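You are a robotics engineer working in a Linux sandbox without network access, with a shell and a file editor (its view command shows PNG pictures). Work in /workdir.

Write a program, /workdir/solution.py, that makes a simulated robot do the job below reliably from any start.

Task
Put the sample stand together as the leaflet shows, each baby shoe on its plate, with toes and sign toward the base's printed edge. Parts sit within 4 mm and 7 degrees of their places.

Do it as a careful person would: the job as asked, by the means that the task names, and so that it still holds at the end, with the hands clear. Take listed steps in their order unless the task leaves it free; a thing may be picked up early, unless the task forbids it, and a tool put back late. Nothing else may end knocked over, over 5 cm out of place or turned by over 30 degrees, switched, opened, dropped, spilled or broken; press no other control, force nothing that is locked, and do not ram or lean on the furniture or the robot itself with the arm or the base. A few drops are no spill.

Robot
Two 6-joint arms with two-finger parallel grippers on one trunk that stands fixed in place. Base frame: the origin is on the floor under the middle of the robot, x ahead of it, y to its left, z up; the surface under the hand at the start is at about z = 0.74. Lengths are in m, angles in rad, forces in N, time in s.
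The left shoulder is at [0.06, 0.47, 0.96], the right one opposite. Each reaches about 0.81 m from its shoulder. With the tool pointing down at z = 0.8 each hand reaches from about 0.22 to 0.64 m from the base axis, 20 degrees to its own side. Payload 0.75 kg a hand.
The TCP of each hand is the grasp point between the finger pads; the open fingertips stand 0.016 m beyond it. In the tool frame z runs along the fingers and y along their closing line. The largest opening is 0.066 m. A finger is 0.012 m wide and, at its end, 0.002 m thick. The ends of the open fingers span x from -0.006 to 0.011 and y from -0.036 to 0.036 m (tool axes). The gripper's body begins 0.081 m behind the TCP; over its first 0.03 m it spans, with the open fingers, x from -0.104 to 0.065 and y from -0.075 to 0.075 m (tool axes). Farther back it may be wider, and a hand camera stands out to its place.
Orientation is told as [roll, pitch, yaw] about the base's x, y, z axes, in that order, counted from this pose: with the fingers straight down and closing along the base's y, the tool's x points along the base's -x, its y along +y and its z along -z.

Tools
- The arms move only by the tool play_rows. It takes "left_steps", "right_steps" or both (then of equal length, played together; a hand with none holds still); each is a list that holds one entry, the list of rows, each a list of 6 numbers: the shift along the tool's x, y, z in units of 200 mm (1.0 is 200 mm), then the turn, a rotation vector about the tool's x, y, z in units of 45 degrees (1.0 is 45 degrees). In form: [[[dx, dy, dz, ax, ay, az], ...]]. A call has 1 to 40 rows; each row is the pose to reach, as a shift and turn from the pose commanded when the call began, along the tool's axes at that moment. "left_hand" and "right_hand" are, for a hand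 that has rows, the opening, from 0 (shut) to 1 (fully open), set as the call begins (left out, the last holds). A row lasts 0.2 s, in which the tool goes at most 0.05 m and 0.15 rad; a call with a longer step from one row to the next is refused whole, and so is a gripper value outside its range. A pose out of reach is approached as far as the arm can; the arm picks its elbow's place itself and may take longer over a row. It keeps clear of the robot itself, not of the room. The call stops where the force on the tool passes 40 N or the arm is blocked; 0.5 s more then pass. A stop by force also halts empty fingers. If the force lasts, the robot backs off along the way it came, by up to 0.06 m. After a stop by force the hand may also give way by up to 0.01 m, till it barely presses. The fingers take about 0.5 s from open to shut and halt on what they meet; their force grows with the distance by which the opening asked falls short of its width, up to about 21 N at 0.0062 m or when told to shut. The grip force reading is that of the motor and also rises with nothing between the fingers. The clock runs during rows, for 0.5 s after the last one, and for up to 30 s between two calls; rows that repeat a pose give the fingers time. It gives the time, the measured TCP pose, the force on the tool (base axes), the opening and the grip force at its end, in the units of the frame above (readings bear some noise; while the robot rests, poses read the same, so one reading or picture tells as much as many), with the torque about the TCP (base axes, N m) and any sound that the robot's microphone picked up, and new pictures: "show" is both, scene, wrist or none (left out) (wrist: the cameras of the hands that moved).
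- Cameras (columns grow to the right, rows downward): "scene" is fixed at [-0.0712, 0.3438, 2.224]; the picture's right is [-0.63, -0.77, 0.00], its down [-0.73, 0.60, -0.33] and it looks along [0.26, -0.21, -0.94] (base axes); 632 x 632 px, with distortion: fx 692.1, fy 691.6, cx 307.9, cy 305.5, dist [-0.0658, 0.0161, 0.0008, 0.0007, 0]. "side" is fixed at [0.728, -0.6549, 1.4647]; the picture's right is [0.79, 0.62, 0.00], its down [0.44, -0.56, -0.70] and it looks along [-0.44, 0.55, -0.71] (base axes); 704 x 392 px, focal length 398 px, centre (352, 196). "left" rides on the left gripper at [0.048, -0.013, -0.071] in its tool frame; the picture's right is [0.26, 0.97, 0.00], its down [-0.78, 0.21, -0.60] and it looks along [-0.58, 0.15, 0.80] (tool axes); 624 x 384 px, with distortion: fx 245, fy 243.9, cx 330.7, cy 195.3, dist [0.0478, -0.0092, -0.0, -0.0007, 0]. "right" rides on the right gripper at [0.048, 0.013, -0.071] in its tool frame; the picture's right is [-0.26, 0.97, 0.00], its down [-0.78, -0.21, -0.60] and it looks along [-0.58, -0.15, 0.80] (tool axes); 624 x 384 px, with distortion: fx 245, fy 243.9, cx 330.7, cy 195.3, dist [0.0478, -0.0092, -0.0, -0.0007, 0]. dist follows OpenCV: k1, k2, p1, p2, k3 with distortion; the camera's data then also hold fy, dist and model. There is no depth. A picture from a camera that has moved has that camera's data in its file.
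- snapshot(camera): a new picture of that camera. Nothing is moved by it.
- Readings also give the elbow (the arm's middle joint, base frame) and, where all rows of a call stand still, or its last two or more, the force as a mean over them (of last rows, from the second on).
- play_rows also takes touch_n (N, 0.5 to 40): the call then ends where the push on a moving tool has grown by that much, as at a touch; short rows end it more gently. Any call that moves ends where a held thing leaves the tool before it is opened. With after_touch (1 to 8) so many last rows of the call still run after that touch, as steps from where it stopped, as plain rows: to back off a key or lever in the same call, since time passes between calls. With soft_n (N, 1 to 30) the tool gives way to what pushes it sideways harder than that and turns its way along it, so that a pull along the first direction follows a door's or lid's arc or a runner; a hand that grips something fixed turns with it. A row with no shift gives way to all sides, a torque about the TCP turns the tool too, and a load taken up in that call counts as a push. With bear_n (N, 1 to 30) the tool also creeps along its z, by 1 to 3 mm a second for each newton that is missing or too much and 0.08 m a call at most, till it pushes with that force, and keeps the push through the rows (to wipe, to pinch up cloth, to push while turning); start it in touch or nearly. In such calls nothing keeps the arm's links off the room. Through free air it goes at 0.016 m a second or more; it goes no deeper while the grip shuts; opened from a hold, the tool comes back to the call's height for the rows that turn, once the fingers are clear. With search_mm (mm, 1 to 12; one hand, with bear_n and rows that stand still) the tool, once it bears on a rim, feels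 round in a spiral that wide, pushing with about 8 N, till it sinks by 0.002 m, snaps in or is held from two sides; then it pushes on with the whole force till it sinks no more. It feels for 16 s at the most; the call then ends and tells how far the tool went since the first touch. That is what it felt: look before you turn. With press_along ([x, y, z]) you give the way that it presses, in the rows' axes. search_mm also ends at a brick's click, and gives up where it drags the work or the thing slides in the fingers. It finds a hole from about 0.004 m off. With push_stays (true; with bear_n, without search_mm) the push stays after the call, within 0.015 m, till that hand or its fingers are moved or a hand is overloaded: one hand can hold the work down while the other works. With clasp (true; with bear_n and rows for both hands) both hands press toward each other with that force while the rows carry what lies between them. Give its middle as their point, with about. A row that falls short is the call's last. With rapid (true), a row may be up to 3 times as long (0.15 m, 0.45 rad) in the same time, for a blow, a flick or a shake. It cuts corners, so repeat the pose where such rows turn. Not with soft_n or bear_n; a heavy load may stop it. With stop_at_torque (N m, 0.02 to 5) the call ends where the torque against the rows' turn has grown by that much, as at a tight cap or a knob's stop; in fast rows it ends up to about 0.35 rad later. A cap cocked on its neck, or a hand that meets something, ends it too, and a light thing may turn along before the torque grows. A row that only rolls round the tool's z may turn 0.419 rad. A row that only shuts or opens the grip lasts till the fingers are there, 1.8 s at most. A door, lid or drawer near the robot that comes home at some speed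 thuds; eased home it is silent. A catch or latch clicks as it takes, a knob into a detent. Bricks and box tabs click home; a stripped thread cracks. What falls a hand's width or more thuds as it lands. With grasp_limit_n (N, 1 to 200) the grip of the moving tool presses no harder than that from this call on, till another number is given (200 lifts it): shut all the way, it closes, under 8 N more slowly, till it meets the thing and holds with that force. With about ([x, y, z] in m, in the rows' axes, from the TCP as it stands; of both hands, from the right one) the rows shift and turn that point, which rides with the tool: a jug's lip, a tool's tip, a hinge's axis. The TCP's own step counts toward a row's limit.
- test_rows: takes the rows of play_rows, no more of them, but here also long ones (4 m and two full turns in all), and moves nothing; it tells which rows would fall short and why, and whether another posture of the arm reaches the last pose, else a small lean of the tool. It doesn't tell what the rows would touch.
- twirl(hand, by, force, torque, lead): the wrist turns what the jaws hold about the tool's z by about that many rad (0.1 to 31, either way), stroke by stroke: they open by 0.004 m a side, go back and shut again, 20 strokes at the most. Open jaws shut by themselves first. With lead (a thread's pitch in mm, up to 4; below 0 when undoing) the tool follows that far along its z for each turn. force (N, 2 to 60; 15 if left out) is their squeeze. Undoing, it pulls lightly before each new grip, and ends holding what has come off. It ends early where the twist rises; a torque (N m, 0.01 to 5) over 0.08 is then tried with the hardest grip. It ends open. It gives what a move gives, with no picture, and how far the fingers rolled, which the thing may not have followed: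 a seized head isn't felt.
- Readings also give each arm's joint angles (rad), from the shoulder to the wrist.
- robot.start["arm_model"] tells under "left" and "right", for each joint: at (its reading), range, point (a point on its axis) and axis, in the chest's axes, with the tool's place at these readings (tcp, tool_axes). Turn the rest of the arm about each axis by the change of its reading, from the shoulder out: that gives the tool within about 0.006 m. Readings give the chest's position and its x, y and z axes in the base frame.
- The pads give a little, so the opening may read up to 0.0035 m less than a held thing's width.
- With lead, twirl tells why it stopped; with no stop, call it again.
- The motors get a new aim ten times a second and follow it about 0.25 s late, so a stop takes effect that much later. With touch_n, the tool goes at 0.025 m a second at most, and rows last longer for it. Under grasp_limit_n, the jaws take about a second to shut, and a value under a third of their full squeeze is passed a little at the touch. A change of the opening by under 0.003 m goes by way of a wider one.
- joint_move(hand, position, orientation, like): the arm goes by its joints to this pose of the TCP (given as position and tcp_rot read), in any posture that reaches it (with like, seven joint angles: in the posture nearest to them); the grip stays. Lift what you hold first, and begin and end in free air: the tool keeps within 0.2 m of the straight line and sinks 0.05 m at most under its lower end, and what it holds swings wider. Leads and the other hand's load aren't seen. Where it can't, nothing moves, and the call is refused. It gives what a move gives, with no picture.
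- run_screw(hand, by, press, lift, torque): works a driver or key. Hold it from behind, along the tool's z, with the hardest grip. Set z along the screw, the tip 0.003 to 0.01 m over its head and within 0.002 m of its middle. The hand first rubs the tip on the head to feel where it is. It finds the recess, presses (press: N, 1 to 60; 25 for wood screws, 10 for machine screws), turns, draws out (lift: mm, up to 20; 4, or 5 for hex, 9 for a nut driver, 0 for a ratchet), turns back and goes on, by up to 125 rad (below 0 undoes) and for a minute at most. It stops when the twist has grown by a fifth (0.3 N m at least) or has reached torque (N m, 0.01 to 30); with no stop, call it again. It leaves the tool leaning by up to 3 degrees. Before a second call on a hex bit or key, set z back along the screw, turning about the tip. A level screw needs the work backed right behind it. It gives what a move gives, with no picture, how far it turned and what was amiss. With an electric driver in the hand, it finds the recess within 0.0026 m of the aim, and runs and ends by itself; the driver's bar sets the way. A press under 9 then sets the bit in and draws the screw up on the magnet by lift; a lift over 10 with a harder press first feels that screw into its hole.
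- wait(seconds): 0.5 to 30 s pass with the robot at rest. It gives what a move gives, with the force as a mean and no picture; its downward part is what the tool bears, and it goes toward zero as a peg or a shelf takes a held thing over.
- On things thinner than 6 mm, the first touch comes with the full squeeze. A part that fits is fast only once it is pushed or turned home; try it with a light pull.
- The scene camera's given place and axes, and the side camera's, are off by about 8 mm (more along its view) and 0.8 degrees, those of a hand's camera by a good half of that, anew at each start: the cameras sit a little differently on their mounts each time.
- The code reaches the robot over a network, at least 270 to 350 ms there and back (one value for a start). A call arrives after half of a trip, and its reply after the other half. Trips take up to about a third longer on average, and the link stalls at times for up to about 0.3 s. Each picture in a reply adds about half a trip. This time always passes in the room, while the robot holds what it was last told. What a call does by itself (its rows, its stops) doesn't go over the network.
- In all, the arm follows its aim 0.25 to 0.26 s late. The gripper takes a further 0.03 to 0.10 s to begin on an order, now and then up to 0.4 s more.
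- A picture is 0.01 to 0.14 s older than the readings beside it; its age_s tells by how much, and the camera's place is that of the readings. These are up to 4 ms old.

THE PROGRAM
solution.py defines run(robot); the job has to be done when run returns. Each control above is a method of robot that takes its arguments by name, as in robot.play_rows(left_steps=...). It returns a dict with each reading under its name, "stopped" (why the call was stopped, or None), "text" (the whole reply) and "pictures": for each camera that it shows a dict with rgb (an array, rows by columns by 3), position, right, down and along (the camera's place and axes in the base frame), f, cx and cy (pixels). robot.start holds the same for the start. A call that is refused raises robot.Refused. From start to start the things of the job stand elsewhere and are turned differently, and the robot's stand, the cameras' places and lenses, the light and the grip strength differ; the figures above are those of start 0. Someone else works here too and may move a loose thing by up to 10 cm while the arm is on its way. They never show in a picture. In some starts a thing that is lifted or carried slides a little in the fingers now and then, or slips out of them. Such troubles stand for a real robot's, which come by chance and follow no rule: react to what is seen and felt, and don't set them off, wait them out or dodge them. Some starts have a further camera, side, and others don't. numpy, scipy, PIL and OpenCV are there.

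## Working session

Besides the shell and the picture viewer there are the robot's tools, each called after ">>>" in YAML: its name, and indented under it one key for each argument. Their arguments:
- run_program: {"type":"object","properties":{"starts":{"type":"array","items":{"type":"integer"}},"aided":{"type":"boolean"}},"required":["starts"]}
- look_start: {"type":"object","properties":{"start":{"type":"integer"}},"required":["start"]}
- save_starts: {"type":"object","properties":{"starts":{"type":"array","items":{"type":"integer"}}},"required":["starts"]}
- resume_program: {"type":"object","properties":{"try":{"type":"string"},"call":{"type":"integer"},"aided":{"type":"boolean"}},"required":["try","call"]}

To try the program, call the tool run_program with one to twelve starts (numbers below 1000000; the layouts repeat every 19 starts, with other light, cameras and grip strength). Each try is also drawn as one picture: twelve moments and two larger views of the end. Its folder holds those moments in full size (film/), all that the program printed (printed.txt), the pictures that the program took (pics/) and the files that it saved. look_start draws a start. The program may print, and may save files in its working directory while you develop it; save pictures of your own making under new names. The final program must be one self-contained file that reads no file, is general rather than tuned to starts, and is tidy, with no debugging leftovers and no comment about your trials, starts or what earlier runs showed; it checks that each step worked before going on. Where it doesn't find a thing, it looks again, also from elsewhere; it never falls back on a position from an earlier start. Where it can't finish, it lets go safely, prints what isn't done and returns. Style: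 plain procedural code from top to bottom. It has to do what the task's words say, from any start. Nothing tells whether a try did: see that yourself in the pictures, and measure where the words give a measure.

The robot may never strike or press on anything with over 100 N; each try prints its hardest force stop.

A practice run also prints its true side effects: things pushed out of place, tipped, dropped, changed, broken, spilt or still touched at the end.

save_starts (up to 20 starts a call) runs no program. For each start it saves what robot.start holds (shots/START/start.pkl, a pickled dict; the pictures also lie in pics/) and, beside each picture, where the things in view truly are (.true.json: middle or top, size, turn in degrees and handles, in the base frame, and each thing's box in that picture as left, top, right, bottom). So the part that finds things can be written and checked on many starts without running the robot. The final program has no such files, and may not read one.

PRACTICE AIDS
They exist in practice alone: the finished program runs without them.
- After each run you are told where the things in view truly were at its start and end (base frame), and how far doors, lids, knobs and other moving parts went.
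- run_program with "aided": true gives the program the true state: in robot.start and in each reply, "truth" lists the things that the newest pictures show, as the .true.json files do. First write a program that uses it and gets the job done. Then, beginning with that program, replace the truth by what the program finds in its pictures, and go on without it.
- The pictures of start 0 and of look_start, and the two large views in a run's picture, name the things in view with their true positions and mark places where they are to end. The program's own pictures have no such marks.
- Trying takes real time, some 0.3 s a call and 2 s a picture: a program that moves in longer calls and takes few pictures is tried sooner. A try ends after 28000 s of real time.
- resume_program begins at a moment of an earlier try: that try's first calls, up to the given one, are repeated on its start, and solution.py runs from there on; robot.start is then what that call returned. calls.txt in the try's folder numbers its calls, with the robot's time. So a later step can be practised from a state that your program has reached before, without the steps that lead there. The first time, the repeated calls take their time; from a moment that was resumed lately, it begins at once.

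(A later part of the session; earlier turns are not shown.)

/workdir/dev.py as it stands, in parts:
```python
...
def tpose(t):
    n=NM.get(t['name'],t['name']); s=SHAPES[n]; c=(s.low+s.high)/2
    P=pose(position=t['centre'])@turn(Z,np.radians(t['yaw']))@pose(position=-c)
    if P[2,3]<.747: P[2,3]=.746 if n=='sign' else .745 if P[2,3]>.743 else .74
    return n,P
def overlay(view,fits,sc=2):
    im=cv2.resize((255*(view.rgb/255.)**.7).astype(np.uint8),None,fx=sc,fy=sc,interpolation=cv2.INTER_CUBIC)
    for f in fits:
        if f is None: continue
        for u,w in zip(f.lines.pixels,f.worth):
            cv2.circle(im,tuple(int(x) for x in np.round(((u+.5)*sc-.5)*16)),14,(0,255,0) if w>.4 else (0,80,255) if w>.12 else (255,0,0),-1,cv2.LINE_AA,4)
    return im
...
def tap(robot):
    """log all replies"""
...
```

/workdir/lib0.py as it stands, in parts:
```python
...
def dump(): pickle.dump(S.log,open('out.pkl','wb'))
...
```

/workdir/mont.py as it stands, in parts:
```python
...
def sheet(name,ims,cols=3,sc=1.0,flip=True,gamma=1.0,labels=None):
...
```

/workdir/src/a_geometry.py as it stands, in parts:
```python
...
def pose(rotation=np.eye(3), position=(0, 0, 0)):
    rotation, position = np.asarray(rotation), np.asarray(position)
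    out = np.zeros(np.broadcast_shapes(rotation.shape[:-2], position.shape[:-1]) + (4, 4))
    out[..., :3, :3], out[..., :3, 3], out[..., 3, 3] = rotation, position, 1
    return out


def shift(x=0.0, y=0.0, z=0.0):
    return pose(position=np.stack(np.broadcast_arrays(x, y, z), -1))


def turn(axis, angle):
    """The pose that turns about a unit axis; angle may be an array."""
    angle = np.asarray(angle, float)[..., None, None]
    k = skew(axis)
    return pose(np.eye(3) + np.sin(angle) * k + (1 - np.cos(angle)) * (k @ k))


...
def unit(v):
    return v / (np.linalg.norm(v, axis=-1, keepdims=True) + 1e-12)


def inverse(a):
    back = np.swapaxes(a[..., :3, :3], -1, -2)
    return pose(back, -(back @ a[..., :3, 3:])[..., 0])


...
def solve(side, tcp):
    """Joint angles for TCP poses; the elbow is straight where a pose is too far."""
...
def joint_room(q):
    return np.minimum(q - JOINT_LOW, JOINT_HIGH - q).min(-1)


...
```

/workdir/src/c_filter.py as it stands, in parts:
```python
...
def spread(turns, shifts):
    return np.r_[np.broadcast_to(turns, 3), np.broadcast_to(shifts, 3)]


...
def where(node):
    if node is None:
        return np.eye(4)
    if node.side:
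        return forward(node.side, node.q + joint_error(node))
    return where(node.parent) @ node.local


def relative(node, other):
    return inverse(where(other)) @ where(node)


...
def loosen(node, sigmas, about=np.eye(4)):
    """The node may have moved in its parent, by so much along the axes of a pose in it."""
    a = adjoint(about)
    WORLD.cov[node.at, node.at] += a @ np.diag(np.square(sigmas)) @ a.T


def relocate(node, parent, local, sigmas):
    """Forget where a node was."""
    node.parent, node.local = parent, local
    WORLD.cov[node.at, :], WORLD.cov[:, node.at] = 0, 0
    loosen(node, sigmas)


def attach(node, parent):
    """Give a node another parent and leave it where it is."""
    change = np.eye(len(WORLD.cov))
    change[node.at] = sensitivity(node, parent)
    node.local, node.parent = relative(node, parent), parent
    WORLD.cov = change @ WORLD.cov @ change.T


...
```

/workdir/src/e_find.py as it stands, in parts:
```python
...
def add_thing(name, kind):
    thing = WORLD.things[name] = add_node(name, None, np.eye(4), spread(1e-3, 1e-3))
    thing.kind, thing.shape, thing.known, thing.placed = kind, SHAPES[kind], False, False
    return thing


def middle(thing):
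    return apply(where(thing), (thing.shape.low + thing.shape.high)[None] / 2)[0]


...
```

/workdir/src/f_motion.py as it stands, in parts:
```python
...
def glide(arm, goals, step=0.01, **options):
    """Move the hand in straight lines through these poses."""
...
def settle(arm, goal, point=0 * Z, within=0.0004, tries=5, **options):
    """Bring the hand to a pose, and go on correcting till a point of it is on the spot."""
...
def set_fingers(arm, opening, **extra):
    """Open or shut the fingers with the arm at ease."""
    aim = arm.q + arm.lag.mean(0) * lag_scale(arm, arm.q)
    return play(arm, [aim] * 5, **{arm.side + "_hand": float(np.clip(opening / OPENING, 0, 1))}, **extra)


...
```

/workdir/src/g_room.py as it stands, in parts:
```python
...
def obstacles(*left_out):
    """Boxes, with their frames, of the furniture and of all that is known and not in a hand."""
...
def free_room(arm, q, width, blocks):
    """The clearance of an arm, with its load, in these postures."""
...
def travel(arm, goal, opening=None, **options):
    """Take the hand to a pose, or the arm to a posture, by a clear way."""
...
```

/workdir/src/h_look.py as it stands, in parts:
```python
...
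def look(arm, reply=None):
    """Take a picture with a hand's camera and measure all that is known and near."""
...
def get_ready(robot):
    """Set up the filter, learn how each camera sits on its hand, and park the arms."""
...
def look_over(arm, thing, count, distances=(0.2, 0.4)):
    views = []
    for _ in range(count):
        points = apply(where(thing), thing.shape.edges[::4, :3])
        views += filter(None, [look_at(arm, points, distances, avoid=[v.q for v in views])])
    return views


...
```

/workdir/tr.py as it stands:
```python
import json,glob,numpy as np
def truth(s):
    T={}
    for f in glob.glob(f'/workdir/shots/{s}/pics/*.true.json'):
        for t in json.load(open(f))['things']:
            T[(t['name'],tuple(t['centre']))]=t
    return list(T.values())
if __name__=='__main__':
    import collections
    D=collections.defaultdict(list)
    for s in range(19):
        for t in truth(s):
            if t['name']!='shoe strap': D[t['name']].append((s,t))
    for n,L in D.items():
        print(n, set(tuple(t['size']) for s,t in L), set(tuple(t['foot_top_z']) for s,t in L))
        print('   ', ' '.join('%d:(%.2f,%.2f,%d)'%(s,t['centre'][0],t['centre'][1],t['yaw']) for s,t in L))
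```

View /workdir/start0/pics/000_side.png

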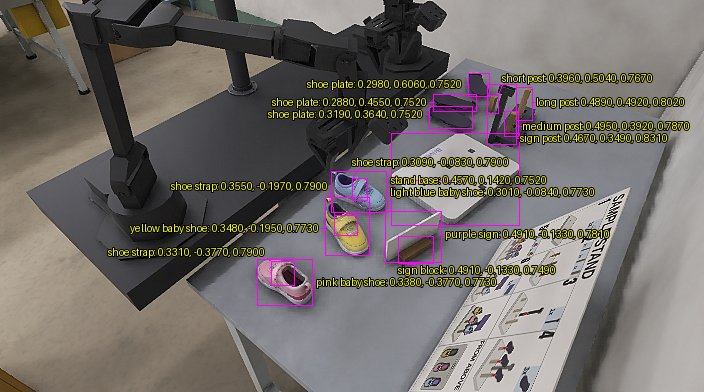

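View /workdir/runs/011_start16/o19_sink.png

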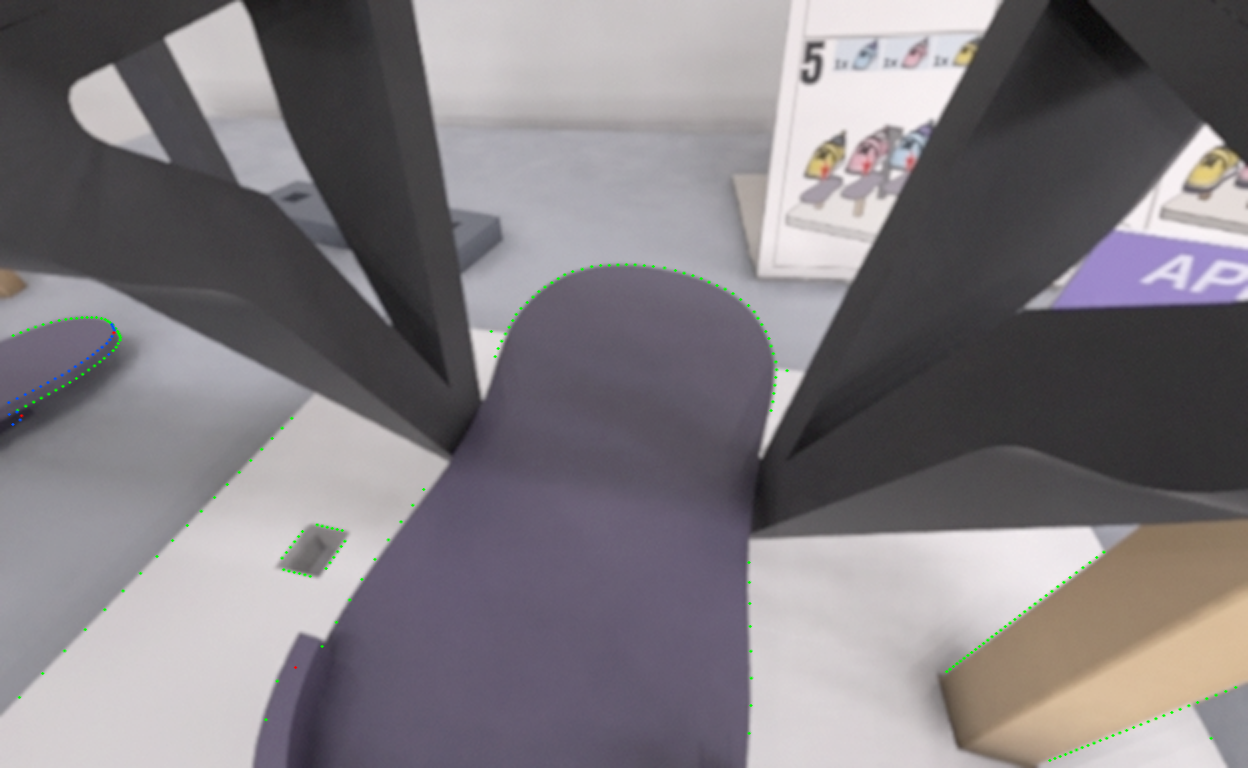

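```bash
cd /workdir; cat runs/011_start16/printed.txt; python3 tr.py; cat shots/0/pics/*scene*.true.json | head -c 2500
```

```text
1 at  medium post True 0.77 true [0.564, 0.252, 0.787] -103.0 0 est-true [-0.8  0.8  0.5]
width 0.0148
2 lift  medium post True 0.87 true [0.564, 0.251, 0.997] -102.0 1 est-true [-0.3  0.4 -0.8]
inhand [ 0.2  0.2 -0.   1.2 -0.   1.9]
3 beside  base True 0.83 true [0.328, 0.088, 0.752] -93.0 0 est-true [-1.4  0.2 -0.1] medium post True 0.86 true [0.332, 0.089, 0.837] -93.0 0 est-true [-0.4  0.7 -0.6]
4 hover  base True 0.81 true [0.328, 0.088, 0.752] -93.0 0 est-true [-1.2  0.6 -0.1] medium post True 0.86 true [0.305, 0.086, 0.81] -93.0 8 est-true [-0.4  1.4 -1.1]
hover [-5.8  5.5 -0.  -1.7 -1.4  3. ] [0.4 0.1 0.4 0.2 0.3 0.4]
hover [-5.7  5.7 -0.3 -1.2 -1.   3.8]
dip [-5.6  5.5 -0.2 -1.1 -1.1  0.7]
slide [-5.8  5.7 -0.  -0.7  0.7 -1.8]
sink [-5.8  5.8  0.2 -0.6  0.7 -3.1]
5 sink  base True 0.82 true [0.328, 0.088, 0.752] -93.0 0 est-true [-1.2  0.7 -0.1] medium post True 0.85 true [0.307, 0.085, 0.803] -93.0 8 est-true [-0.2  0.9 -0.3]
seen [-5.6  5.7  0.1 -0.3  1.1 -3.3]
upright [-0.   0.1  0.  -0.3  0.7 -6.6]
down [  0.1   0.1   0.2  -0.4   1.3 -18.7]
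6 down  base True 0.76 true [0.328, 0.088, 0.752] -93.0 0 est-true [-1.2  0.7 -0.1] medium post True 0.82 true [0.303, 0.089, 0.788] -93.0 0 est-true [ 0.4  1.  -0.2]
seen [  0.8   0.1   0.2  -0.1   2.1 -18.6]
press [  0.6   0.1  -0.1  -0.1   2.4 -18.7]
7 free  base True 0.76 true [0.328, 0.088, 0.752] -93.0 0 est-true [-1.3  0.7 -0. ] medium post True 0.90 true [0.303, 0.089, 0.788] -93.0 0 est-true [ 1.1  1.2 -1. ]
free [  1.2  -0.   -0.2  -0.2   3.1 -19.6]
8 at  long post True 0.82 true [0.587, 0.35, 0.802] -103.0 0 est-true [-0.7  1.5  0.5]
width 0.0149
9 lift  long post True 0.84 true [0.583, 0.352, 0.982] -103.0 1 est-true [-0.4  2.  -0.5]
inhand [ 0.2 -0.1 -0.1  0.9 -0.   0.1]
10 beside  base True 0.85 true [0.328, 0.088, 0.752] -93.0 0 est-true [-1.4  0.9 -0.1] long post True 0.82 true [0.326, -0.009, 0.852] -94.0 0 est-true [-0.3  1.6 -0.1]
11 hover  base True 0.78 true [0.328, 0.088, 0.752] -93.0 0 est-true [-1.2  0.4 -0. ] long post True 0.74 true [0.3, -0.014, 0.825] -93.0 8 est-true [-0.6  0.6 -0.6]
hover [-5.9  5.9  0.2 -2.6 -2.8  3.5] [0.3 0.1 0.4 0.2 0.4 0.5]
hover [-5.6  5.4  0.1 -0.7 -1.3  4.2]
dip [-5.5  5.5 -0.  -1.8 -1.1 -0.2]
slide [-5.6  5.9 -0.2 -0.6  0.8 -1.9]
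sink [-5.8  6.1  0.1 -0.9  0.5 -5.2]
12 sink  base True 0.76 true [0.328, 0.088, 0.752] -93.0 0 est-true [-1.2  0.4 -0. ] long post True 0.77 true [0.303, -0.016, 0.816] -93.0 8 est-true [-0.1  0.3 -0.2]
seen [-5.1  5.9  0.2 -0.6  1.5 -5.4]
upright [ 0.1  0.2  0.2 -0.4  1.7 -7.2]
down [  0.2   0.2   0.2  -0.3   1.9 -18.2]
13 down  base True 0.85 true [0.328, 0.088, 0.752] -93.0 0 est-true [-1.2  0.4 -0. ] long post True 0.83 true [0.298, -0.011, 0.803] -93.0 0 est-true [0.5 0.7 0.3]
seen [  0.6   0.1   0.1   0.2   2.5 -18.2]
press [  0.4   0.   -0.2   0.2   2.6 -18.2]
14 free  base True 0.78 true [0.328, 0.088, 0.752] -93.0 0 est-true [-1.3  0.3 -0. ] long post True 0.83 true [0.298, -0.011, 0.803] -93.0 0 est-true [ 0.6  0.8 -0.5]
free [  1.4  -0.   -0.4  -0.    3.7 -19. ]
15 at  plate2 True 0.61 true [0.302, 0.306, 0.752] -101.0 0 est-true [-0.8  0.4  0.7]
width 0.0523
16 lift  plate2 True 0.87 true [0.303, 0.305, 1.015] -100.0 0 est-true [-0.9  0.7 -0.1]
inhand [ 0.7 -0.3 -0.5 -1.6 -0.3 -0. ]
17 beside  plate2 True 0.86 true [0.332, 0.089, 0.871] -94.0 2 est-true [-1.2  0.8  1. ] medium post None true [0.303, 0.089, 0.788] -93.0 0 est-true [-0.9  0.9  0.2]
18 hover  plate2 True 0.83 true [0.306, 0.086, 0.847] -93.0 7 est-true [-1.5  0.8  1. ] medium post None true [0.303, 0.089, 0.788] -93.0 0 est-true [-1.   1.   0.2]
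hover [-5.7  5.8  0.   1.9  1.5  5. ] [0.3 0.4 0.6 0.4 0.5 0.5]
hover [-5.6  5.5 -0.1  1.8  1.7  3.6]
dip [-5.4  5.6 -0.   1.8  2.8  1. ]
slide [-5.5  5.1  0.2  1.  -0.2  1. ]
sink [-4.9  5.2 -0.4  1.6  1.2  0.4]
19 sink  plate2 True 0.82 true [0.305, 0.086, 0.843] -94.0 6 est-true [-1.2  1.3  0.5] medium post None true [0.302, 0.089, 0.788] -94.0 1 est-true [0.  1.  0.2]
seen [-5.   5.4 -0.5  1.6  0.7  0.4]
20 hover  plate2 True 0.81 true [0.307, 0.086, 0.845] -94.0 6 est-true [-1.9  0.2  1.3] medium post None true [0.303, 0.09, 0.788] -93.0 0 est-true [-1.   0.   0.2]
hover [-5.7  5.7 -0.4  2.5  2.2  3.1] [0.3 0.4 0.6 0.4 0.5 0.5]
hover [-5.8  5.7  0.   1.8  1.6  3. ]
dip [-5.5  5.8  0.1  1.2  1.9  0.8]
slide [-5.4  5.7  0.  -0.3 -0.7  0.8]
sink [-5.4  5.3 -0.   0.3 -0.4  0.3]
21 sink  plate2 True 0.81 true [0.304, 0.088, 0.843] -93.0 6 est-true [-1.2  0.5  0.7] medium post None true [0.302, 0.09, 0.788] -94.0 1 est-true [-0.   0.1  0.2]
seen [-5.4  5.4 -0.1  0.5 -0.3  0.6]
22 hover  plate2 True 0.80 true [0.306, 0.087, 0.845] -93.0 6 est-true [-1.3  0.4  1.6] medium post None true [0.303, 0.089, 0.788] -93.0 0 est-true [-1.   1.1  0.2]
hover [-5.7  5.7  0.   1.5  1.6  3.5] [0.3 0.4 0.6 0.4 0.5 0.5]
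hover [-5.7  5.8  0.   1.1  1.4  3.6]
dip [-5.4  5.5 -0.   2.3  1.9  0.9]
slide [-5.5  5.2  0.   0.5 -0.4  0.8]
sink [-5.1  5.2 -0.   0.9  0.3  0.7]
23 sink  plate2 True 0.80 true [0.305, 0.087, 0.842] -93.0 6 est-true [-1.6  1.   1.8] medium post None true [0.303, 0.089, 0.788] -94.0 1 est-true [-1.   1.1  0.2]
seen [-5.2  5.2 -0.   1.   0.4  0.7]
24 hover  plate2 True 0.80 true [0.307, 0.086, 0.846] -93.0 6 est-true [-2.4  0.9  1.3] medium post None true [0.303, 0.09, 0.788] -93.0 0 est-true [-1.1  0.2  0.2]
hover [-5.7  5.7  0.   1.9  1.6  4.2] [0.3 0.4 0.6 0.4 0.4 0.5]
hover [-5.7  5.7  0.   1.6  1.7  4.4]
dip [-5.5  5.6  0.   1.1  2.4  1. ]
slide [-5.3  5.4  0.1  0.1  0.1  1.4]
sink [-5.1  5.2 -0.1  0.3  2.1  0.9]
25 sink  plate2 True 0.80 true [0.307, 0.088, 0.843] -93.0 6 est-true [-2.   0.6  1.2] medium post None true [0.303, 0.09, 0.788] -93.0 1 est-true [-1.1  0.2  0.2]
seen [-5.   5.2 -0.1  0.4  1.9  1. ]
Traceback (most recent call last):
  File "solution.py", line 10, in run
    insert(a,th,T['medium post'],shift(z=.085-SOCKET_DEPTH)@turn(Z,np.pi*0),SOCKET_DEPTH,.14,-1)
    ~~~~~~^^^^^^^^^^^^^^^^^^^^^^^^^^^^^^^^^^^^^^^^^^^^^^^^^^^^^^^^^^^^^^^^^^^^^^^^^^^^^^^^^^^^^^
  File "<string>", line 55, in insert
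<run_path>.Trouble: miss
stand base {(0.3, 0.21, 0.024)} {(0.74, 0.764)}
    0:(0.46,0.14,-100) 1:(0.34,0.20,-93) 2:(0.36,0.33,-107) 3:(0.48,0.24,-86) 4:(0.51,0.21,173) 5:(0.34,0.14,-93) 6:(0.44,0.11,-2) 7:(0.53,0.14,97) 8:(0.49,0.19,-13) 9:(0.46,0.24,-94) 10:(0.35,0.14,-108) 11:(0.49,0.26,-96) 12:(0.48,0.17,-6) 13:(0.50,0.20,10) 14:(0.46,0.09,-6) 15:(0.34,0.26,-83) 16:(0.33,0.09,-93) 17:(0.43,0.19,-98) 18:(0.52,0.27,-170)
short post {(0.016, 0.016, 0.055)} {(0.74, 0.795)}
    0:(0.40,0.50,-14) 1:(0.50,0.30,8) 2:(0.42,0.58,-148) 3:(0.62,0.32,108) 4:(0.57,0.69,-108) 5:(0.51,0.30,-82) 6:(0.42,0.51,58) 7:(0.45,0.39,42) 8:(0.79,0.31,-57) 9:(0.46,0.62,-83) 10:(0.53,0.51,157) 11:(0.51,0.49,-30) 12:(0.51,0.37,85) 13:(0.28,0.28,82) 14:(0.65,0.45,-57) 15:(0.30,0.58,140) 16:(0.46,0.53,-167) 17:(0.60,0.32,-102) 18:(0.74,0.67,71)
shoe plate {(0.062, 0.14, 0.025)} {(0.74, 0.765)}
    0:(0.30,0.61,-144) 0:(0.29,0.46,99) 0:(0.32,0.36,-88) 1:(0.28,0.61,-74) 1:(0.32,0.51,-94) 1:(0.39,0.41,-89) 2:(0.41,0.85,90) 2:(0.26,0.71,-13) 2:(0.26,0.56,-90) 3:(0.49,0.70,-3) 3:(0.43,0.57,-87) 3:(0.46,0.46,-85) 4:(0.41,0.73,93) 4:(0.39,0.58,60) 4:(0.55,0.43,-95) 5:(0.38,0.60,2) 5:(0.59,0.26,-173) 5:(0.28,0.40,-103) 6:(0.27,0.63,-10) 6:(0.27,0.45,-98) 6:(0.27,0.28,85) 7:(0.36,0.49,-57) 7:(0.37,0.67,-90) 7:(0.33,0.14,-180) 8:(0.46,0.69,121) 8:(0.46,0.55,-112) 8:(0.43,0.40,-77) 9:(0.38,0.77,121) 9:(0.74,0.57,-16) 9:(0.42,0.47,-82) 10:(0.39,0.67,-127) 10:(0.30,0.51,23) 10:(0.31,0.38,-100) 11:(0.39,0.70,-163) 11:(0.39,0.50,-115) 11:(0.70,0.34,4) 12:(0.45,0.70,-6) 12:(0.42,0.50,-87) 12:(0.35,0.35,-86) 13:(0.37,0.68,127) 13:(0.31,0.52,-95) 13:(0.40,0.42,-97) 14:(0.37,0.57,30) 14:(0.39,0.42,-85) 14:(0.36,0.28,-74) 15:(0.36,0.73,111) 15:(0.63,0.30,-72) 15:(0.28,0.51,-87) 16:(0.37,0.55,-170) 16:(0.35,0.41,-97)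 16:(0.30,0.31,-101) 17:(0.38,0.66,110) 17:(0.35,0.52,-113) 17:(0.39,0.41,-92) 18:(0.49,0.79,11) 18:(0.41,0.64,-86) 18:(0.43,0.50,-112)
yellow baby shoe {(0.058, 0.145, 0.067)} {(0.74, 0.807)}
    0:(0.35,-0.20,-107) 1:(0.36,-0.11,55) 2:(0.60,0.17,1) 3:(0.41,-0.09,-83) 4:(0.43,-0.07,-86) 5:(0.26,-0.17,-86) 6:(0.30,-0.18,-83) 7:(0.34,-0.16,85) 8:(0.40,-0.12,-90) 9:(0.39,-0.09,-102) 10:(0.32,-0.16,-72) 11:(0.36,-0.10,-78) 12:(0.37,-0.12,-90) 13:(0.41,-0.06,-83) 14:(0.41,-0.23,-92) 15:(0.27,-0.04,-96) 16:(0.30,-0.23,-100) 17:(0.31,-0.15,-101) 18:(0.47,-0.05,-94)
medium post {(0.016, 0.016, 0.085)} {(0.745, 0.83)}
    0:(0.49,0.39,-87) 1:(0.58,0.39,-84) 2:(0.58,0.61,-79) 3:(0.60,0.50,-86) 4:(0.72,0.48,-81) 5:(0.50,0.40,-90) 6:(0.65,0.34,-59) 7:(0.53,0.35,-89) 8:(0.59,0.45,-90) 9:(0.61,0.50,-91) 10:(0.58,0.28,-101) 11:(0.57,0.54,-96) 12:(0.61,0.34,-93) 13:(0.62,0.40,-55) 14:(0.53,0.35,-90) 15:(0.54,0.48,-111) 16:(0.56,0.25,-103) 17:(0.53,0.45,-87) 18:(0.63,0.48,-91)
pink baby shoe {(0.058, 0.145, 0.067)} {(0.74, 0.807)}
    0:(0.34,-0.38,91) 1:(0.37,-0.32,95) 2:(0.29,-0.16,-61) 3:(0.46,-0.22,159) 4:(0.45,-0.21,-135) 5:(0.38,-0.34,-169) 6:(0.34,-0.31,-72) 7:(0.42,-0.33,-94) 8:(0.47,-0.24,-79) 9:(0.48,-0.26,136) 10:(0.37,-0.35,-177) 11:(0.46,-0.26,-121) 12:(0.48,-0.27,39) 13:(0.49,-0.25,177) 14:(0.47,-0.37,-50) 15:(0.35,-0.22,-6) 16:(0.38,-0.36,-82) 17:(0.54,-0.28,20) 18:(0.41,-0.18,107)
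long post {(0.016, 0.016, 0.115)} {(0.745, 0.86)}
    0:(0.49,0.49,-87) 1:(0.57,0.49,-84) 2:(0.56,0.70,-79) 3:(0.59,0.60,-86) 4:(0.70,0.58,-81) 5:(0.50,0.49,-90) 6:(0.60,0.43,-59) 7:(0.53,0.45,-89) 8:(0.59,0.55,-90) 9:(0.61,0.60,-91) 10:(0.60,0.38,-101) 11:(0.58,0.64,-96) 12:(0.62,0.45,-93) 13:(0.57,0.48,-55) 14:(0.53,0.46,-90) 15:(0.57,0.58,-111) 16:(0.59,0.35,-103) 17:(0.52,0.55,-87) 18:(0.63,0.58,-91)
light blue baby shoe {(0.058, 0.145, 0.067)} {(0.74, 0.807)}
    0:(0.30,-0.08,-78) 1:(0.54,0.05,1) 2:(0.34,-0.03,-106) 3:(0.36,0.02,-83) 4:(0.39,0.04,-85) 5:(0.30,-0.07,-89) 6:(0.29,-0.07,-81) 7:(0.31,-0.06,-92) 8:(0.44,0.00,-85) 9:(0.38,0.02,-84) 10:(0.55,0.03,9) 11:(0.39,0.02,-91) 12:(0.37,-0.02,-104) 13:(0.41,0.03,-89) 14:(0.36,-0.11,84) 15:(0.35,0.04,92) 16:(0.30,-0.14,-88) 17:(0.42,-0.04,-102) 18:(0.47,0.06,-87)
sign post {(0.04, 0.016, 0.182)} {(0.74, 0.922)}
    0:(0.47,0.35,-179) 1:(0.42,0.72,-135) 2:(0.63,0.48,1) 3:(0.76,0.42,-13) 4:(0.60,0.59,81) 5:(0.43,0.48,-93) 6:(0.51,0.61,101) 7:(0.73,0.41,-29) 8:(0.76,0.42,-6) 9:(0.41,0.56,-143) 10:(0.47,0.35,98) 11:(0.56,0.47,-122) 12:(0.72,0.53,-78) 13:(0.53,0.64,-24) 14:(0.60,0.26,-70) 15:(0.49,0.74,5) 16:(0.44,0.30,-167) 17:(0.64,0.37,57) 18:(0.82,0.43,-180)
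purple sign {(0.15, 0.005, 0.07)} {(0.746, 0.816)}
    0:(0.49,-0.13,-107) 1:(0.52,-0.10,-123) 2:(0.51,0.01,-87) 3:(0.58,-0.09,-106) 4:(0.60,-0.08,-80) 5:(0.49,-0.12,-103) 6:(0.51,-0.16,-109) 7:(0.57,-0.14,-74) 8:(0.63,-0.09,-76) 9:(0.55,-0.05,-116) 10:(0.52,-0.18,-84) 11:(0.55,-0.09,-67) 12:(0.57,-0.07,-85) 13:(0.54,-0.02,-116) 14:(0.58,-0.19,-76) 15:(0.48,-0.00,-70) 16:(0.46,-0.17,-110) 17:(0.58,-0.08,-60) 18:(0.60,0.02,-99)
sign block {(0.08, 0.05, 0.018)} {(0.74, 0.758)}
    0:(0.49,-0.13,-107) 1:(0.52,-0.10,-123) 2:(0.51,0.01,-87) 3:(0.58,-0.09,-106) 4:(0.60,-0.08,-80) 5:(0.49,-0.12,-103) 6:(0.51,-0.16,-109) 7:(0.57,-0.14,-74) 8:(0.63,-0.09,-76) 9:(0.55,-0.05,-116) 10:(0.52,-0.18,-84) 11:(0.55,-0.09,-67) 12:(0.57,-0.07,-85) 13:(0.54,-0.02,-116) 14:(0.58,-0.19,-76) 15:(0.48,-0.00,-70) 16:(0.46,-0.17,-110) 17:(0.58,-0.08,-60) 18:(0.60,0.02,-99)
{"time_s": 0.0, "things": [{"name": "stand base", "centre": [0.457, 0.142, 0.752], "size": [0.3, 0.21, 0.024], "yaw": -100.0, "tilt": 0, "foot_top_z": [0.74, 0.764], "box": [152, 231, 306, 364]}, {"name": "short post", "centre": [0.396, 0.504, 0.767], "size": [0.016, 0.016, 0.055], "yaw": -14.0, "tilt": 0, "foot_top_z": [0.74, 0.795], "box": [103, 407, 118, 422]}, {"name": "shoe plate", "centre": [0.298, 0.606, 0.752], "size": [0.062, 0.14, 0.025], "yaw": -144.0, "tilt": 0, "foot_top_z": [0.74, 0.765], "box": [77, 448, 119, 517]}, {"name": "yellow baby shoe", "centre": [0.348, -0.195, 0.773], "size": [0.058, 0.145, 0.067], "yaw": -107.0, "tilt": 0, "foot_top_z": [0.74, 0.807], "box": [353, 217, 390, 269]}, {"name": "medium post", "centre": [0.495, 0.392, 0.787], "size": [0.016, 0.016, 0.085], "yaw": -87.0, "tilt": 0, "foot_top_z": [0.745, 0.83], "box": [116, 335, 134, 354]}, {"name": "shoe plate", "centre": [0.288, 0.455, 0.752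], "size": [0.062, 0.14, 0.025], "yaw": 99.0, "tilt": 0, "foot_top_z": [0.74, 0.765], "box": [133, 413, 188, 467]}, {"name": "pink baby shoe", "centre": [0.338, -0.377, 0.773], "size": [0.058, 0.145, 0.067], "yaw": 91.0, "tilt": 0, "foot_top_z": [0.74, 0.807], "box": [411, 171, 458, 227]}, {"name": "long post", "centre": [0.489, 0.492, 0.802], "size": [0.016, 0.016, 0.115], "yaw": -87.0, "tilt": 0, "foot_top_z": [0.745, 0.86], "box": [73, 363, 99, 384]}, {"name": "shoe plate", "centre": [0.319, 0.364, 0.752], "size": [0.062, 0.14, 0.025], "yaw": -88.0, "tilt": 0, "foot_top_z": [0.74, 0.765], "box": [160, 376, 201, 424]}, {"name": "light blue baby shoe", "centre": [0.301, -0.084, 0.773], "size": [0.058, 0.145, 0.067], "yaw": -78.0, "tilt": 0, "foot_top_z": [0.74, 0.807], "box": [326, 266, 377, 308]}, {"name": "sign post", "centre": [0.467, 0.349, 0.831], "size": [0.04, 0.016, 0.182], "yaw": -179.0, "tilt": 0, "foot_top_z": [0.74, 0.922], "box": [126, 315, 158, 354]}, {"name": "purple sign", "centre": [0.491, -0.133, 0.781], "size": [0.15, 0.005, 0.07], "yaw": -107.0, "tilt": 0, "foot_top_z": [0.746, 0.816], "box": [292, 192, 344, 224]}, {"name": "shoe strap", "centre": [0.355, -0.197, 0.79], "handles": [[0.345, -0.221, 0.775]], "moves": "turns", "axis": [-0.96, 0.29, 0.0], "pivot": [0.359, -0.173, 0.772], "now": -0.0, "shut_open": [0.0, 110.0], "box": [361, 228, 385, 245]}, {"name": "shoe strap", "centre": [0.309, -0.083, 0.79], "handles": [[0.311, -0.109, 0.775]], "moves": "turns", "axis": [-0.98, -0.21, 0.0], "pivot": [0.3, -0.06, 0
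```

```bash
cd /workdir; cat >> dev.py <<'E'
def aid_init():
    k=0
    for t in WORLD.truth.values():
        n,P=tpose(t); key=n
        if n=='plate': k+=1; key=f'plate {k}'
        th=add_thing(key,n); relocate(th,None,P,spread((.002,.002,.02),(.003,.003,.0003))); th.known=True
    WORLD.unknown=[]
SHOT=[0]
def shot(view,tag):
    SHOT[0]+=1; cv2.imwrite(f'o{SHOT[0]:02d}_{tag}.png',overlay(view,[t.fit for t in WORLD.things.values() if getattr(t,'seen',None) is not None])[::-1,::-1,::-1])
E
cat > solution.py <<'E'
import glob
for f in sorted(glob.glob('/workdir/src/[a-h]_*.py')): exec(compile(open(f).read(),f,'exec'))
exec(open('/workdir/dev.py').read())
def grasp_pose(P,z,yaw,pitch,y=0): return P@shift(y=y,z=z)@turn(Z,np.radians(yaw))@turn(Y,-np.radians(pitch))@TOOL_DOWN@shift(x=-.003,z=-.008)
def aim_at(arm,target,sight,dist):
    n=3000; tcp=pose(Rotation.random(n,random_state=1).as_matrix())
    s=(tcp@arm.camera.local)[:,:3,:3]@unit(np.array([0,-.45,1]))
    for k in range(n): tcp[k]=pose(Rotation.align_vectors([sight],[s[k]])[0].as_matrix())@tcp[k]
    tcp[:,:3,3]=target-unit(np.array(sight))*dist-tcp[:,:3,:3]@arm.camera.local[:3,3]
    q=solve(arm.side,tcp[:400]); v=np.minimum(joint_room(q),.3); ok=np.flatnonzero(v>.05)
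    if not len(ok): return None
    g=free_room(arm,q[ok],arm.width,obstacles()); ok=ok[g>.015]
    if not len(ok): return None
    return q[ok[np.argmax(v[ok]-.05*np.abs(q[ok]-arm.q).max(1))]]
def run(robot):
    robot=tap(robot); out=[]
    try:
        get_ready(robot); aid_init(); T=WORLD.things; L,R=WORLD.arms['left'],WORLD.arms['right']
        look_over(L,T['base'],2)
        th=min([t for t in T.values() if t.kind=='plate'],key=lambda t:middle(t)[1])
        G=grasp_pose(np.eye(4),.0165,90,20,-.01)
        travel(L,shift(z=.06)@where(th)@G,.066); look(L); settle(L,shift(z=.02)@where(th)@G,tries=2); look(L); settle(L,where(th)@G,tries=2); look(L)
        set_fingers(L,0); attach(th,L); loosen(th,spread(.03,(.0003,.002,.0003)),inverse(th.local))
        glide(L,[shift(z=.15)@where(L)],.01); shot(look(L),'lift')
        def keep(v,tag):
            shot(v,tag); out.append((tag,v.camera,v.rgb,relative(th,v.camera),th.seen,WORLD.log[-1][2].get('truth')))
        z=unit(np.array([.35,-1,-.05])); x=unit(np.cross(np.cross(z,-Z),z))
        H=pose(np.c_[x,np.cross(z,x),z],(.33,0.02,1.02)); travel(L,H); keep(look(L),'own')
        P=where(th)
        for d,dist in (((0,0,1),.16),((0,0,1),.12),((.5,0,1),.13),((-.5,0,1),.13),((0,.6,1),.13),((0,-.6,1),.13),((1.5,0,1),.14),((-1.5,0,1),.14),((0,1.5,1),.15),((0,-1.5,1),.15)):
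            q=aim_at(R,P[:3,3],P[:3,:3]@unit(np.array(d,float)),dist)
            if q is None: print('none',d); continue
            keep(look(R,travel(R,q,show='wrist',rest=3)),'under'); print(d,th.seen,th.fit and th.fit.support)
    finally: pickle.dump([(t,{k:v for k,v in c.__dict__.items() if k!='parent'},*r) for t,c,*r in out],open('out.pkl','wb'))
E
```

```text
(no output)
```

>>> run_program:
  starts: [16]
  aided: true

```text
start 16: the program crashed; ended at 34 s after 12 calls; force stops 0; side effects: none; picture: runs/013_start16/film.png
truly, at the start (base frame, m): stand base middle [0.328, 0.088, 0.752], turned -93.0 degrees; short post middle [0.458, 0.526, 0.767], turned -167.0 degrees; shoe plate middle [0.372, 0.546, 0.752], turned -170.0 degrees; yellow baby shoe middle [0.299, -0.23, 0.773], turned -100.0 degrees; medium post middle [0.564, 0.252, 0.787], turned -103.0 degrees; shoe plate middle [0.351, 0.406, 0.752], turned -97.0 degrees; pink baby shoe middle [0.384, -0.362, 0.773], turned -82.0 degrees; long post middle [0.587, 0.35, 0.802], turned -103.0 degrees; shoe plate middle [0.302, 0.306, 0.752], turned -101.0 degrees; light blue baby shoe middle [0.3, -0.137, 0.773], turned -88.0 degrees; sign post middle [0.443, 0.3, 0.831], turned -167.0 degrees; purple sign middle [0.455, -0.166, 0.781], turned -110.0 degrees; shoe strap middle [0.306, -0.232, 0.79], turned to -0.0 degrees (shut 0.0, open 110.0); shoe strap middle [0.391, -0.361, 0.79], turned to -0.0 degrees (shut 0.0, open 110.0); shoe strap middle [0.308, -0.137, 0.79], turned to -0.0 degrees (shut 0.0, open 110.0); sign block middle [0.455, -0.166, 0.749], turned -110.0 degrees
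truly, at the end (base frame, m): stand base middle [0.328, 0.088, 0.752], turned -93.0 degrees; short post middle [0.458, 0.526, 0.767], turned -167.0 degrees; shoe plate middle [0.372, 0.546, 0.752], turned -170.0 degrees; yellow baby shoe middle [0.299, -0.23, 0.773], turned -100.0 degrees; medium post middle [0.564, 0.252, 0.787], turned -103.0 degrees; shoe plate middle [0.351, 0.406, 0.752], turned -97.0 degrees; pink baby shoe middle [0.384, -0.362, 0.773], turned -82.0 degrees; long post middle [0.587, 0.35, 0.802], turned -103.0 degrees; shoe plate middle [0.302, 0.306, 0.752], turned -101.0 degrees; light blue baby shoe middle [0.3, -0.137, 0.773], turned -88.0 degrees; sign post middle [0.443, 0.3, 0.831], turned -167.0 degrees; purple sign middle [0.455, -0.166, 0.781], turned -110.0 degrees; post rack middle [0.581, 0.325, 0.75], turned -103.0 degrees; shoe strap middle [0.391, -0.361, 0.79], turned to -0.0 degrees (shut 0.0, open 110.0); shoe strap middle [0.308, -0.137, 0.79], turned to -0.0 degrees (shut 0.0, open 110.0)
truly, parts that move: shoe strap turns from 0 (shut) to 110 (open) degrees: -0 at the start, -0 to -0 on the way, -0 at the end; shoe strap turns from 0 (shut) to 110 (open) degrees: -0 at the start, -0 to -0 on the way, -0 at the end; shoe strap turns from 0 (shut) to 110 (open) degrees: -0 at the start, -0 to -0 on the way, -0 at the end; shoe strap turns from 0 (shut) to 110 (open) degrees: -0 at the start, -0 to -0 on the way, -0 at the end
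Traceback (most recent call last):
  File "solution.py", line 22, in run
    travel(L,shift(z=.06)@where(th)@G,.066); look(L); settle(L,shift(z=.02)@where(th)@G,tries=2); look(L); settle(L,where(th)@G,tries=2); look(L)
                                             ~~~~^^^
  File "/workdir/src/h_look.py", line 6, in look
    reply = reply or note(WORLD.robot.snapshot(camera=arm.side))
                     ~~~~^^^^^^^^^^^^^^^^^^^^^^^^^^^^^^^^^^^^^^^
  File "/workdir/src/f_motion.py", line 19, in note
    set_joints(arm, solve(side, read_pose(reply, side)))
                                ~~~~~~~~~^^^^^^^^^^^^^
  File "/workdir/src/f_motion.py", line 14, in read_pose
    return pose(Rotation.from_euler("xyz", reply[side + "_tcp_rot"]).as_matrix(), reply[side + "_position"]) @ TOOL_DOWN
                                           ~~~~~^^^^^^^^^^^^^^^^^^^
KeyError: 'left_tcp_rot'
```

```bash
cd /workdir; sed -i 's/reply = reply or note(WORLD.robot.snapshot(camera=arm.side))/reply = reply or WORLD.robot.snapshot(camera=arm.side)/' src/h_look.py
```

```text
(no output)
```

>>> run_program:
  starts: [16]
  aided: true

```text
start 16: the program crashed; ended at 56 s after 23 calls; force stops 0; side effects: stand plate is still touched; picture: runs/014_start16/film.png
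truly, at the start (base frame, m): stand base middle [0.328, 0.088, 0.752], turned -93.0 degrees; short post middle [0.458, 0.526, 0.767], turned -167.0 degrees; shoe plate middle [0.372, 0.546, 0.752], turned -170.0 degrees; yellow baby shoe middle [0.299, -0.23, 0.773], turned -100.0 degrees; medium post middle [0.564, 0.252, 0.787], turned -103.0 degrees; shoe plate middle [0.351, 0.406, 0.752], turned -97.0 degrees; pink baby shoe middle [0.384, -0.362, 0.773], turned -82.0 degrees; long post middle [0.587, 0.35, 0.802], turned -103.0 degrees; shoe plate middle [0.302, 0.306, 0.752], turned -101.0 degrees; light blue baby shoe middle [0.3, -0.137, 0.773], turned -88.0 degrees; sign post middle [0.443, 0.3, 0.831], turned -167.0 degrees; purple sign middle [0.455, -0.166, 0.781], turned -110.0 degrees; shoe strap middle [0.306, -0.232, 0.79], turned to -0.0 degrees (shut 0.0, open 110.0); shoe strap middle [0.391, -0.361, 0.79], turned to -0.0 degrees (shut 0.0, open 110.0); shoe strap middle [0.308, -0.137, 0.79], turned to -0.0 degrees (shut 0.0, open 110.0); sign block middle [0.455, -0.166, 0.749], turned -110.0 degrees
truly, at the end (base frame, m): stand base middle [0.328, 0.088, 0.752], turned -93.0 degrees; short post middle [0.458, 0.526, 0.767], turned -167.0 degrees; shoe plate middle [0.372, 0.546, 0.752], turned -170.0 degrees; yellow baby shoe middle [0.299, -0.23, 0.773], turned -100.0 degrees; medium post middle [0.564, 0.252, 0.787], turned -103.0 degrees; shoe plate middle [0.351, 0.406, 0.752], turned -97.0 degrees; pink baby shoe middle [0.384, -0.362, 0.773], turned -82.0 degrees; long post middle [0.587, 0.35, 0.802], turned -103.0 degrees; shoe plate middle [0.301, 0.303, 0.902], turned -101.0 degrees; light blue baby shoe middle [0.3, -0.137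, 0.773], turned -88.0 degrees; sign post middle [0.443, 0.3, 0.831], turned -167.0 degrees; purple sign middle [0.455, -0.166, 0.781], turned -110.0 degrees; post rack middle [0.581, 0.325, 0.75], turned -103.0 degrees; shoe strap middle [0.391, -0.361, 0.79], turned to -0.0 degrees (shut 0.0, open 110.0)
truly, parts that move: shoe strap turns from 0 (shut) to 110 (open) degrees: -0 at the start, -0 to -0 on the way, -0 at the end; shoe strap turns from 0 (shut) to 110 (open) degrees: -0 at the start, -0 to -0 on the way, -0 at the end; shoe strap turns from 0 (shut) to 110 (open) degrees: -0 at the start, -0 to -0 on the way, -0 at the end; shoe strap turns from 0 (shut) to 110 (open) degrees: -0 at the start, -0 to -0 on the way, -0 at the end
Traceback (most recent call last):
  File "solution.py", line 28, in run
    H=pose(np.c_[x,np.cross(z,x),z],(.33,0.02,1.02)); travel(L,H); keep(look(L),'own')
                                                      ~~~~~~^^^^^
  File "/workdir/src/g_room.py", line 142, in travel
    raise Trouble(f"no clear way for the {arm.name}")
<run_path>.Trouble: no clear way for the left hand
```

```bash
cd /workdir; cat > t3.py <<'E'
import glob
for f in sorted(glob.glob('/workdir/src/[a-h]_*.py')): exec(compile(open(f).read(),f,'exec'))
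np.set_printoptions(precision=2,suppress=True)
for zz in ((.35,-1,-.05),(.8,-1,-.1),(.5,-1,0),(.3,-1,-.3)):
  for sg in (1,-1):
    z=unit(np.array(zz)); x=sg*unit(np.cross(np.cross(z,-Z),z))
    for p in ((.33,0.02,1.02),(.4,-.05,1.05),(.4,-.1,1.1)):
        q=solve('left',pose(np.c_[x,np.cross(z,x),z],p)); print(zz,sg,p,q,joint_room(q).round(2))
E
python3 t3.py
```

```text
(0.35, -1, -0.05) 1 (0.33, 0.02, 1.02) [-0.91  0.21  2.15 -2.68  0.79  2.82] -0.68
(0.35, -1, -0.05) 1 (0.4, -0.05, 1.05) [-0.88  0.4   1.7  -2.47  0.59  2.58] -0.47
(0.35, -1, -0.05) 1 (0.4, -0.1, 1.1) [-0.95  0.45  1.44 -2.31  0.39  2.36] -0.31
(0.35, -1, -0.05) -1 (0.33, 0.02, 1.02) [-0.91  0.21  2.15 -2.68  0.79 -0.32] -0.68
(0.35, -1, -0.05) -1 (0.4, -0.05, 1.05) [-0.88  0.4   1.7  -2.47  0.59 -0.56] -0.47
(0.35, -1, -0.05) -1 (0.4, -0.1, 1.1) [-0.95  0.45  1.44 -2.31  0.39 -0.78] -0.31
(0.8, -1, -0.1) 1 (0.33, 0.02, 1.02) [-1.11  0.18  2.16  2.81  0.72 -2.91] -0.81
(0.8, -1, -0.1) 1 (0.4, -0.05, 1.05) [-1.04  0.37  1.73  2.83  0.47 -2.87] -0.83
(0.8, -1, -0.1) 1 (0.4, -0.1, 1.1) [-1.09  0.44  1.44  2.42  0.3  -2.46] -0.42
(0.8, -1, -0.1) -1 (0.33, 0.02, 1.02) [-1.11  0.18  2.16  2.81  0.72  0.24] -0.81
(0.8, -1, -0.1) -1 (0.4, -0.05, 1.05) [-1.04  0.37  1.73  2.83  0.47  0.27] -0.83
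(0.8, -1, -0.1) -1 (0.4, -0.1, 1.1) [-1.09  0.44  1.44  2.42  0.3   0.68] -0.42
(0.5, -1, 0) 1 (0.33, 0.02, 1.02) [-0.98  0.22  2.18 -2.97  0.83  3.03] -0.97
(0.5, -1, 0) 1 (0.4, -0.05, 1.05) [-0.94  0.4   1.75 -2.84  0.6   2.89] -0.84
(0.5, -1, 0) 1 (0.4, -0.1, 1.1) [-1.    0.45  1.48 -2.85  0.37  2.86] -0.85
(0.5, -1, 0) -1 (0.33, 0.02, 1.02) [-0.98  0.22  2.18 -2.97  0.83 -0.11] -0.97
(0.5, -1, 0) -1 (0.4, -0.05, 1.05) [-0.94  0.4   1.75 -2.84  0.6  -0.26] -0.84
(0.5, -1, 0) -1 (0.4, -0.1, 1.1) [-1.    0.45  1.48 -2.85  0.37 -0.28] -0.85
(0.3, -1, -0.3) 1 (0.33, 0.02, 1.02) [-0.89  0.13  2.06 -2.25  0.49  2.42] -0.25
(0.3, -1, -0.3) 1 (0.4, -0.05, 1.05) [-0.87  0.37  1.59 -1.77  0.4   1.91] 0.15
(0.3, -1, -0.3) 1 (0.4, -0.1, 1.1) [-0.94  0.45  1.29 -1.21  0.35  1.28] 0.1
(0.3, -1, -0.3) -1 (0.33, 0.02, 1.02) [-0.89  0.13  2.06 -2.25  0.49 -0.72] -0.25
(0.3, -1, -0.3) -1 (0.4, -0.05, 1.05) [-0.87  0.37  1.59 -1.77  0.4  -1.23] 0.15
(0.3, -1, -0.3) -1 (0.4, -0.1, 1.1) [-0.94  0.45  1.29 -1.21  0.35 -1.86] 0.1
```

```bash
cd /workdir; sed -i 's/z=unit(np.array(\[.35,-1,-.05\])); x=unit/z=unit(np.array([.3,-1,-.3])); x=-unit/; s/(.33,0.02,1.02)/(.42,-.06,1.07)/' solution.py
```

```text
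(no output)
```

>>> run_program:
  starts: [16]
  aided: true

```text
start 16: the program ran to its end; ended at 102 s after 30 calls; force stops 0; side effects: stand plate is still touched; picture: runs/015_start16/film.png
truly, at the start (base frame, m): stand base middle [0.328, 0.088, 0.752], turned -93.0 degrees; short post middle [0.458, 0.526, 0.767], turned -167.0 degrees; shoe plate middle [0.372, 0.546, 0.752], turned -170.0 degrees; yellow baby shoe middle [0.299, -0.23, 0.773], turned -100.0 degrees; medium post middle [0.564, 0.252, 0.787], turned -103.0 degrees; shoe plate middle [0.351, 0.406, 0.752], turned -97.0 degrees; pink baby shoe middle [0.384, -0.362, 0.773], turned -82.0 degrees; long post middle [0.587, 0.35, 0.802], turned -103.0 degrees; shoe plate middle [0.302, 0.306, 0.752], turned -101.0 degrees; light blue baby shoe middle [0.3, -0.137, 0.773], turned -88.0 degrees; sign post middle [0.443, 0.3, 0.831], turned -167.0 degrees; purple sign middle [0.455, -0.166, 0.781], turned -110.0 degrees; shoe strap middle [0.306, -0.232, 0.79], turned to -0.0 degrees (shut 0.0, open 110.0); shoe strap middle [0.391, -0.361, 0.79], turned to -0.0 degrees (shut 0.0, open 110.0); shoe strap middle [0.308, -0.137, 0.79], turned to -0.0 degrees (shut 0.0, open 110.0); sign block middle [0.455, -0.166, 0.749], turned -110.0 degrees
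truly, at the end (base frame, m): stand base middle [0.328, 0.088, 0.752], turned -93.0 degrees; short post middle [0.458, 0.526, 0.767], turned -167.0 degrees; shoe plate middle [0.372, 0.546, 0.752], turned -170.0 degrees; yellow baby shoe middle [0.299, -0.23, 0.773], turned -100.0 degrees; medium post middle [0.564, 0.252, 0.787], turned -103.0 degrees; shoe plate middle [0.351, 0.406, 0.752], turned -97.0 degrees; pink baby shoe middle [0.384, -0.362, 0.773], turned -82.0 degrees; long post middle [0.587, 0.35, 0.802], turned -103.0 degrees; shoe plate middle [0.424, -0.075, 1.06], turned 17.0 degrees; light blue baby shoe middle [0.3, -0.137, 0.773], turned -88.0 degrees; sign post middle [0.443, 0.3, 0.831], turned -167.0 degrees; purple sign middle [0.455, -0.166, 0.781], turned -110.0 degrees; shoe strap middle [0.308, -0.137, 0.79], turned to -0.0 degrees (shut 0.0, open 110.0); sign block middle [0.455, -0.166, 0.749], turned -110.0 degrees; shoe strap middle [0.306, -0.232, 0.79], turned to -0.0 degrees (shut 0.0, open 110.0); leaflet middle [0.656, -0.178, 0.873], turned -86.0 degrees
truly, parts that move: shoe strap turns from 0 (shut) to 110 (open) degrees: -0 at the start, -0 to -0 on the way, -0 at the end; shoe strap turns from 0 (shut) to 110 (open) degrees: -0 at the start, -0 to -0 on the way, -0 at the end; shoe strap turns from 0 (shut) to 110 (open) degrees: -0 at the start, -0 to -0 on the way, -0 at the end; shoe strap turns from 0 (shut) to 110 (open) degrees: -0 at the start, -0 to -0 on the way, -0 at the end
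(0, 0, 1) True 0.6403147130101778
(0, 0, 1) True 0.7024059165736526
(0.5, 0, 1) True 0.8564364828570508
(-0.5, 0, 1) True 0.757500740739423
(0, 0.6, 1) False 0.2275714848106831
(0, -0.6, 1) False 0.2590654953097843
none (1.5, 0, 1)
none (-1.5, 0, 1)
(0, 1.5, 1) False 0.24545458812830726
none (0, -1.5, 1)
```

```bash
cd /workdir; python3 -c "
from mont import *
import glob
F=sorted(glob.glob('runs/015_start16/o*under.png'))
sheet('a',[cv2.imread(f)[:,:,::-1] for f in F[:6]],2,.7,False)"
```

```text
(no output)
```

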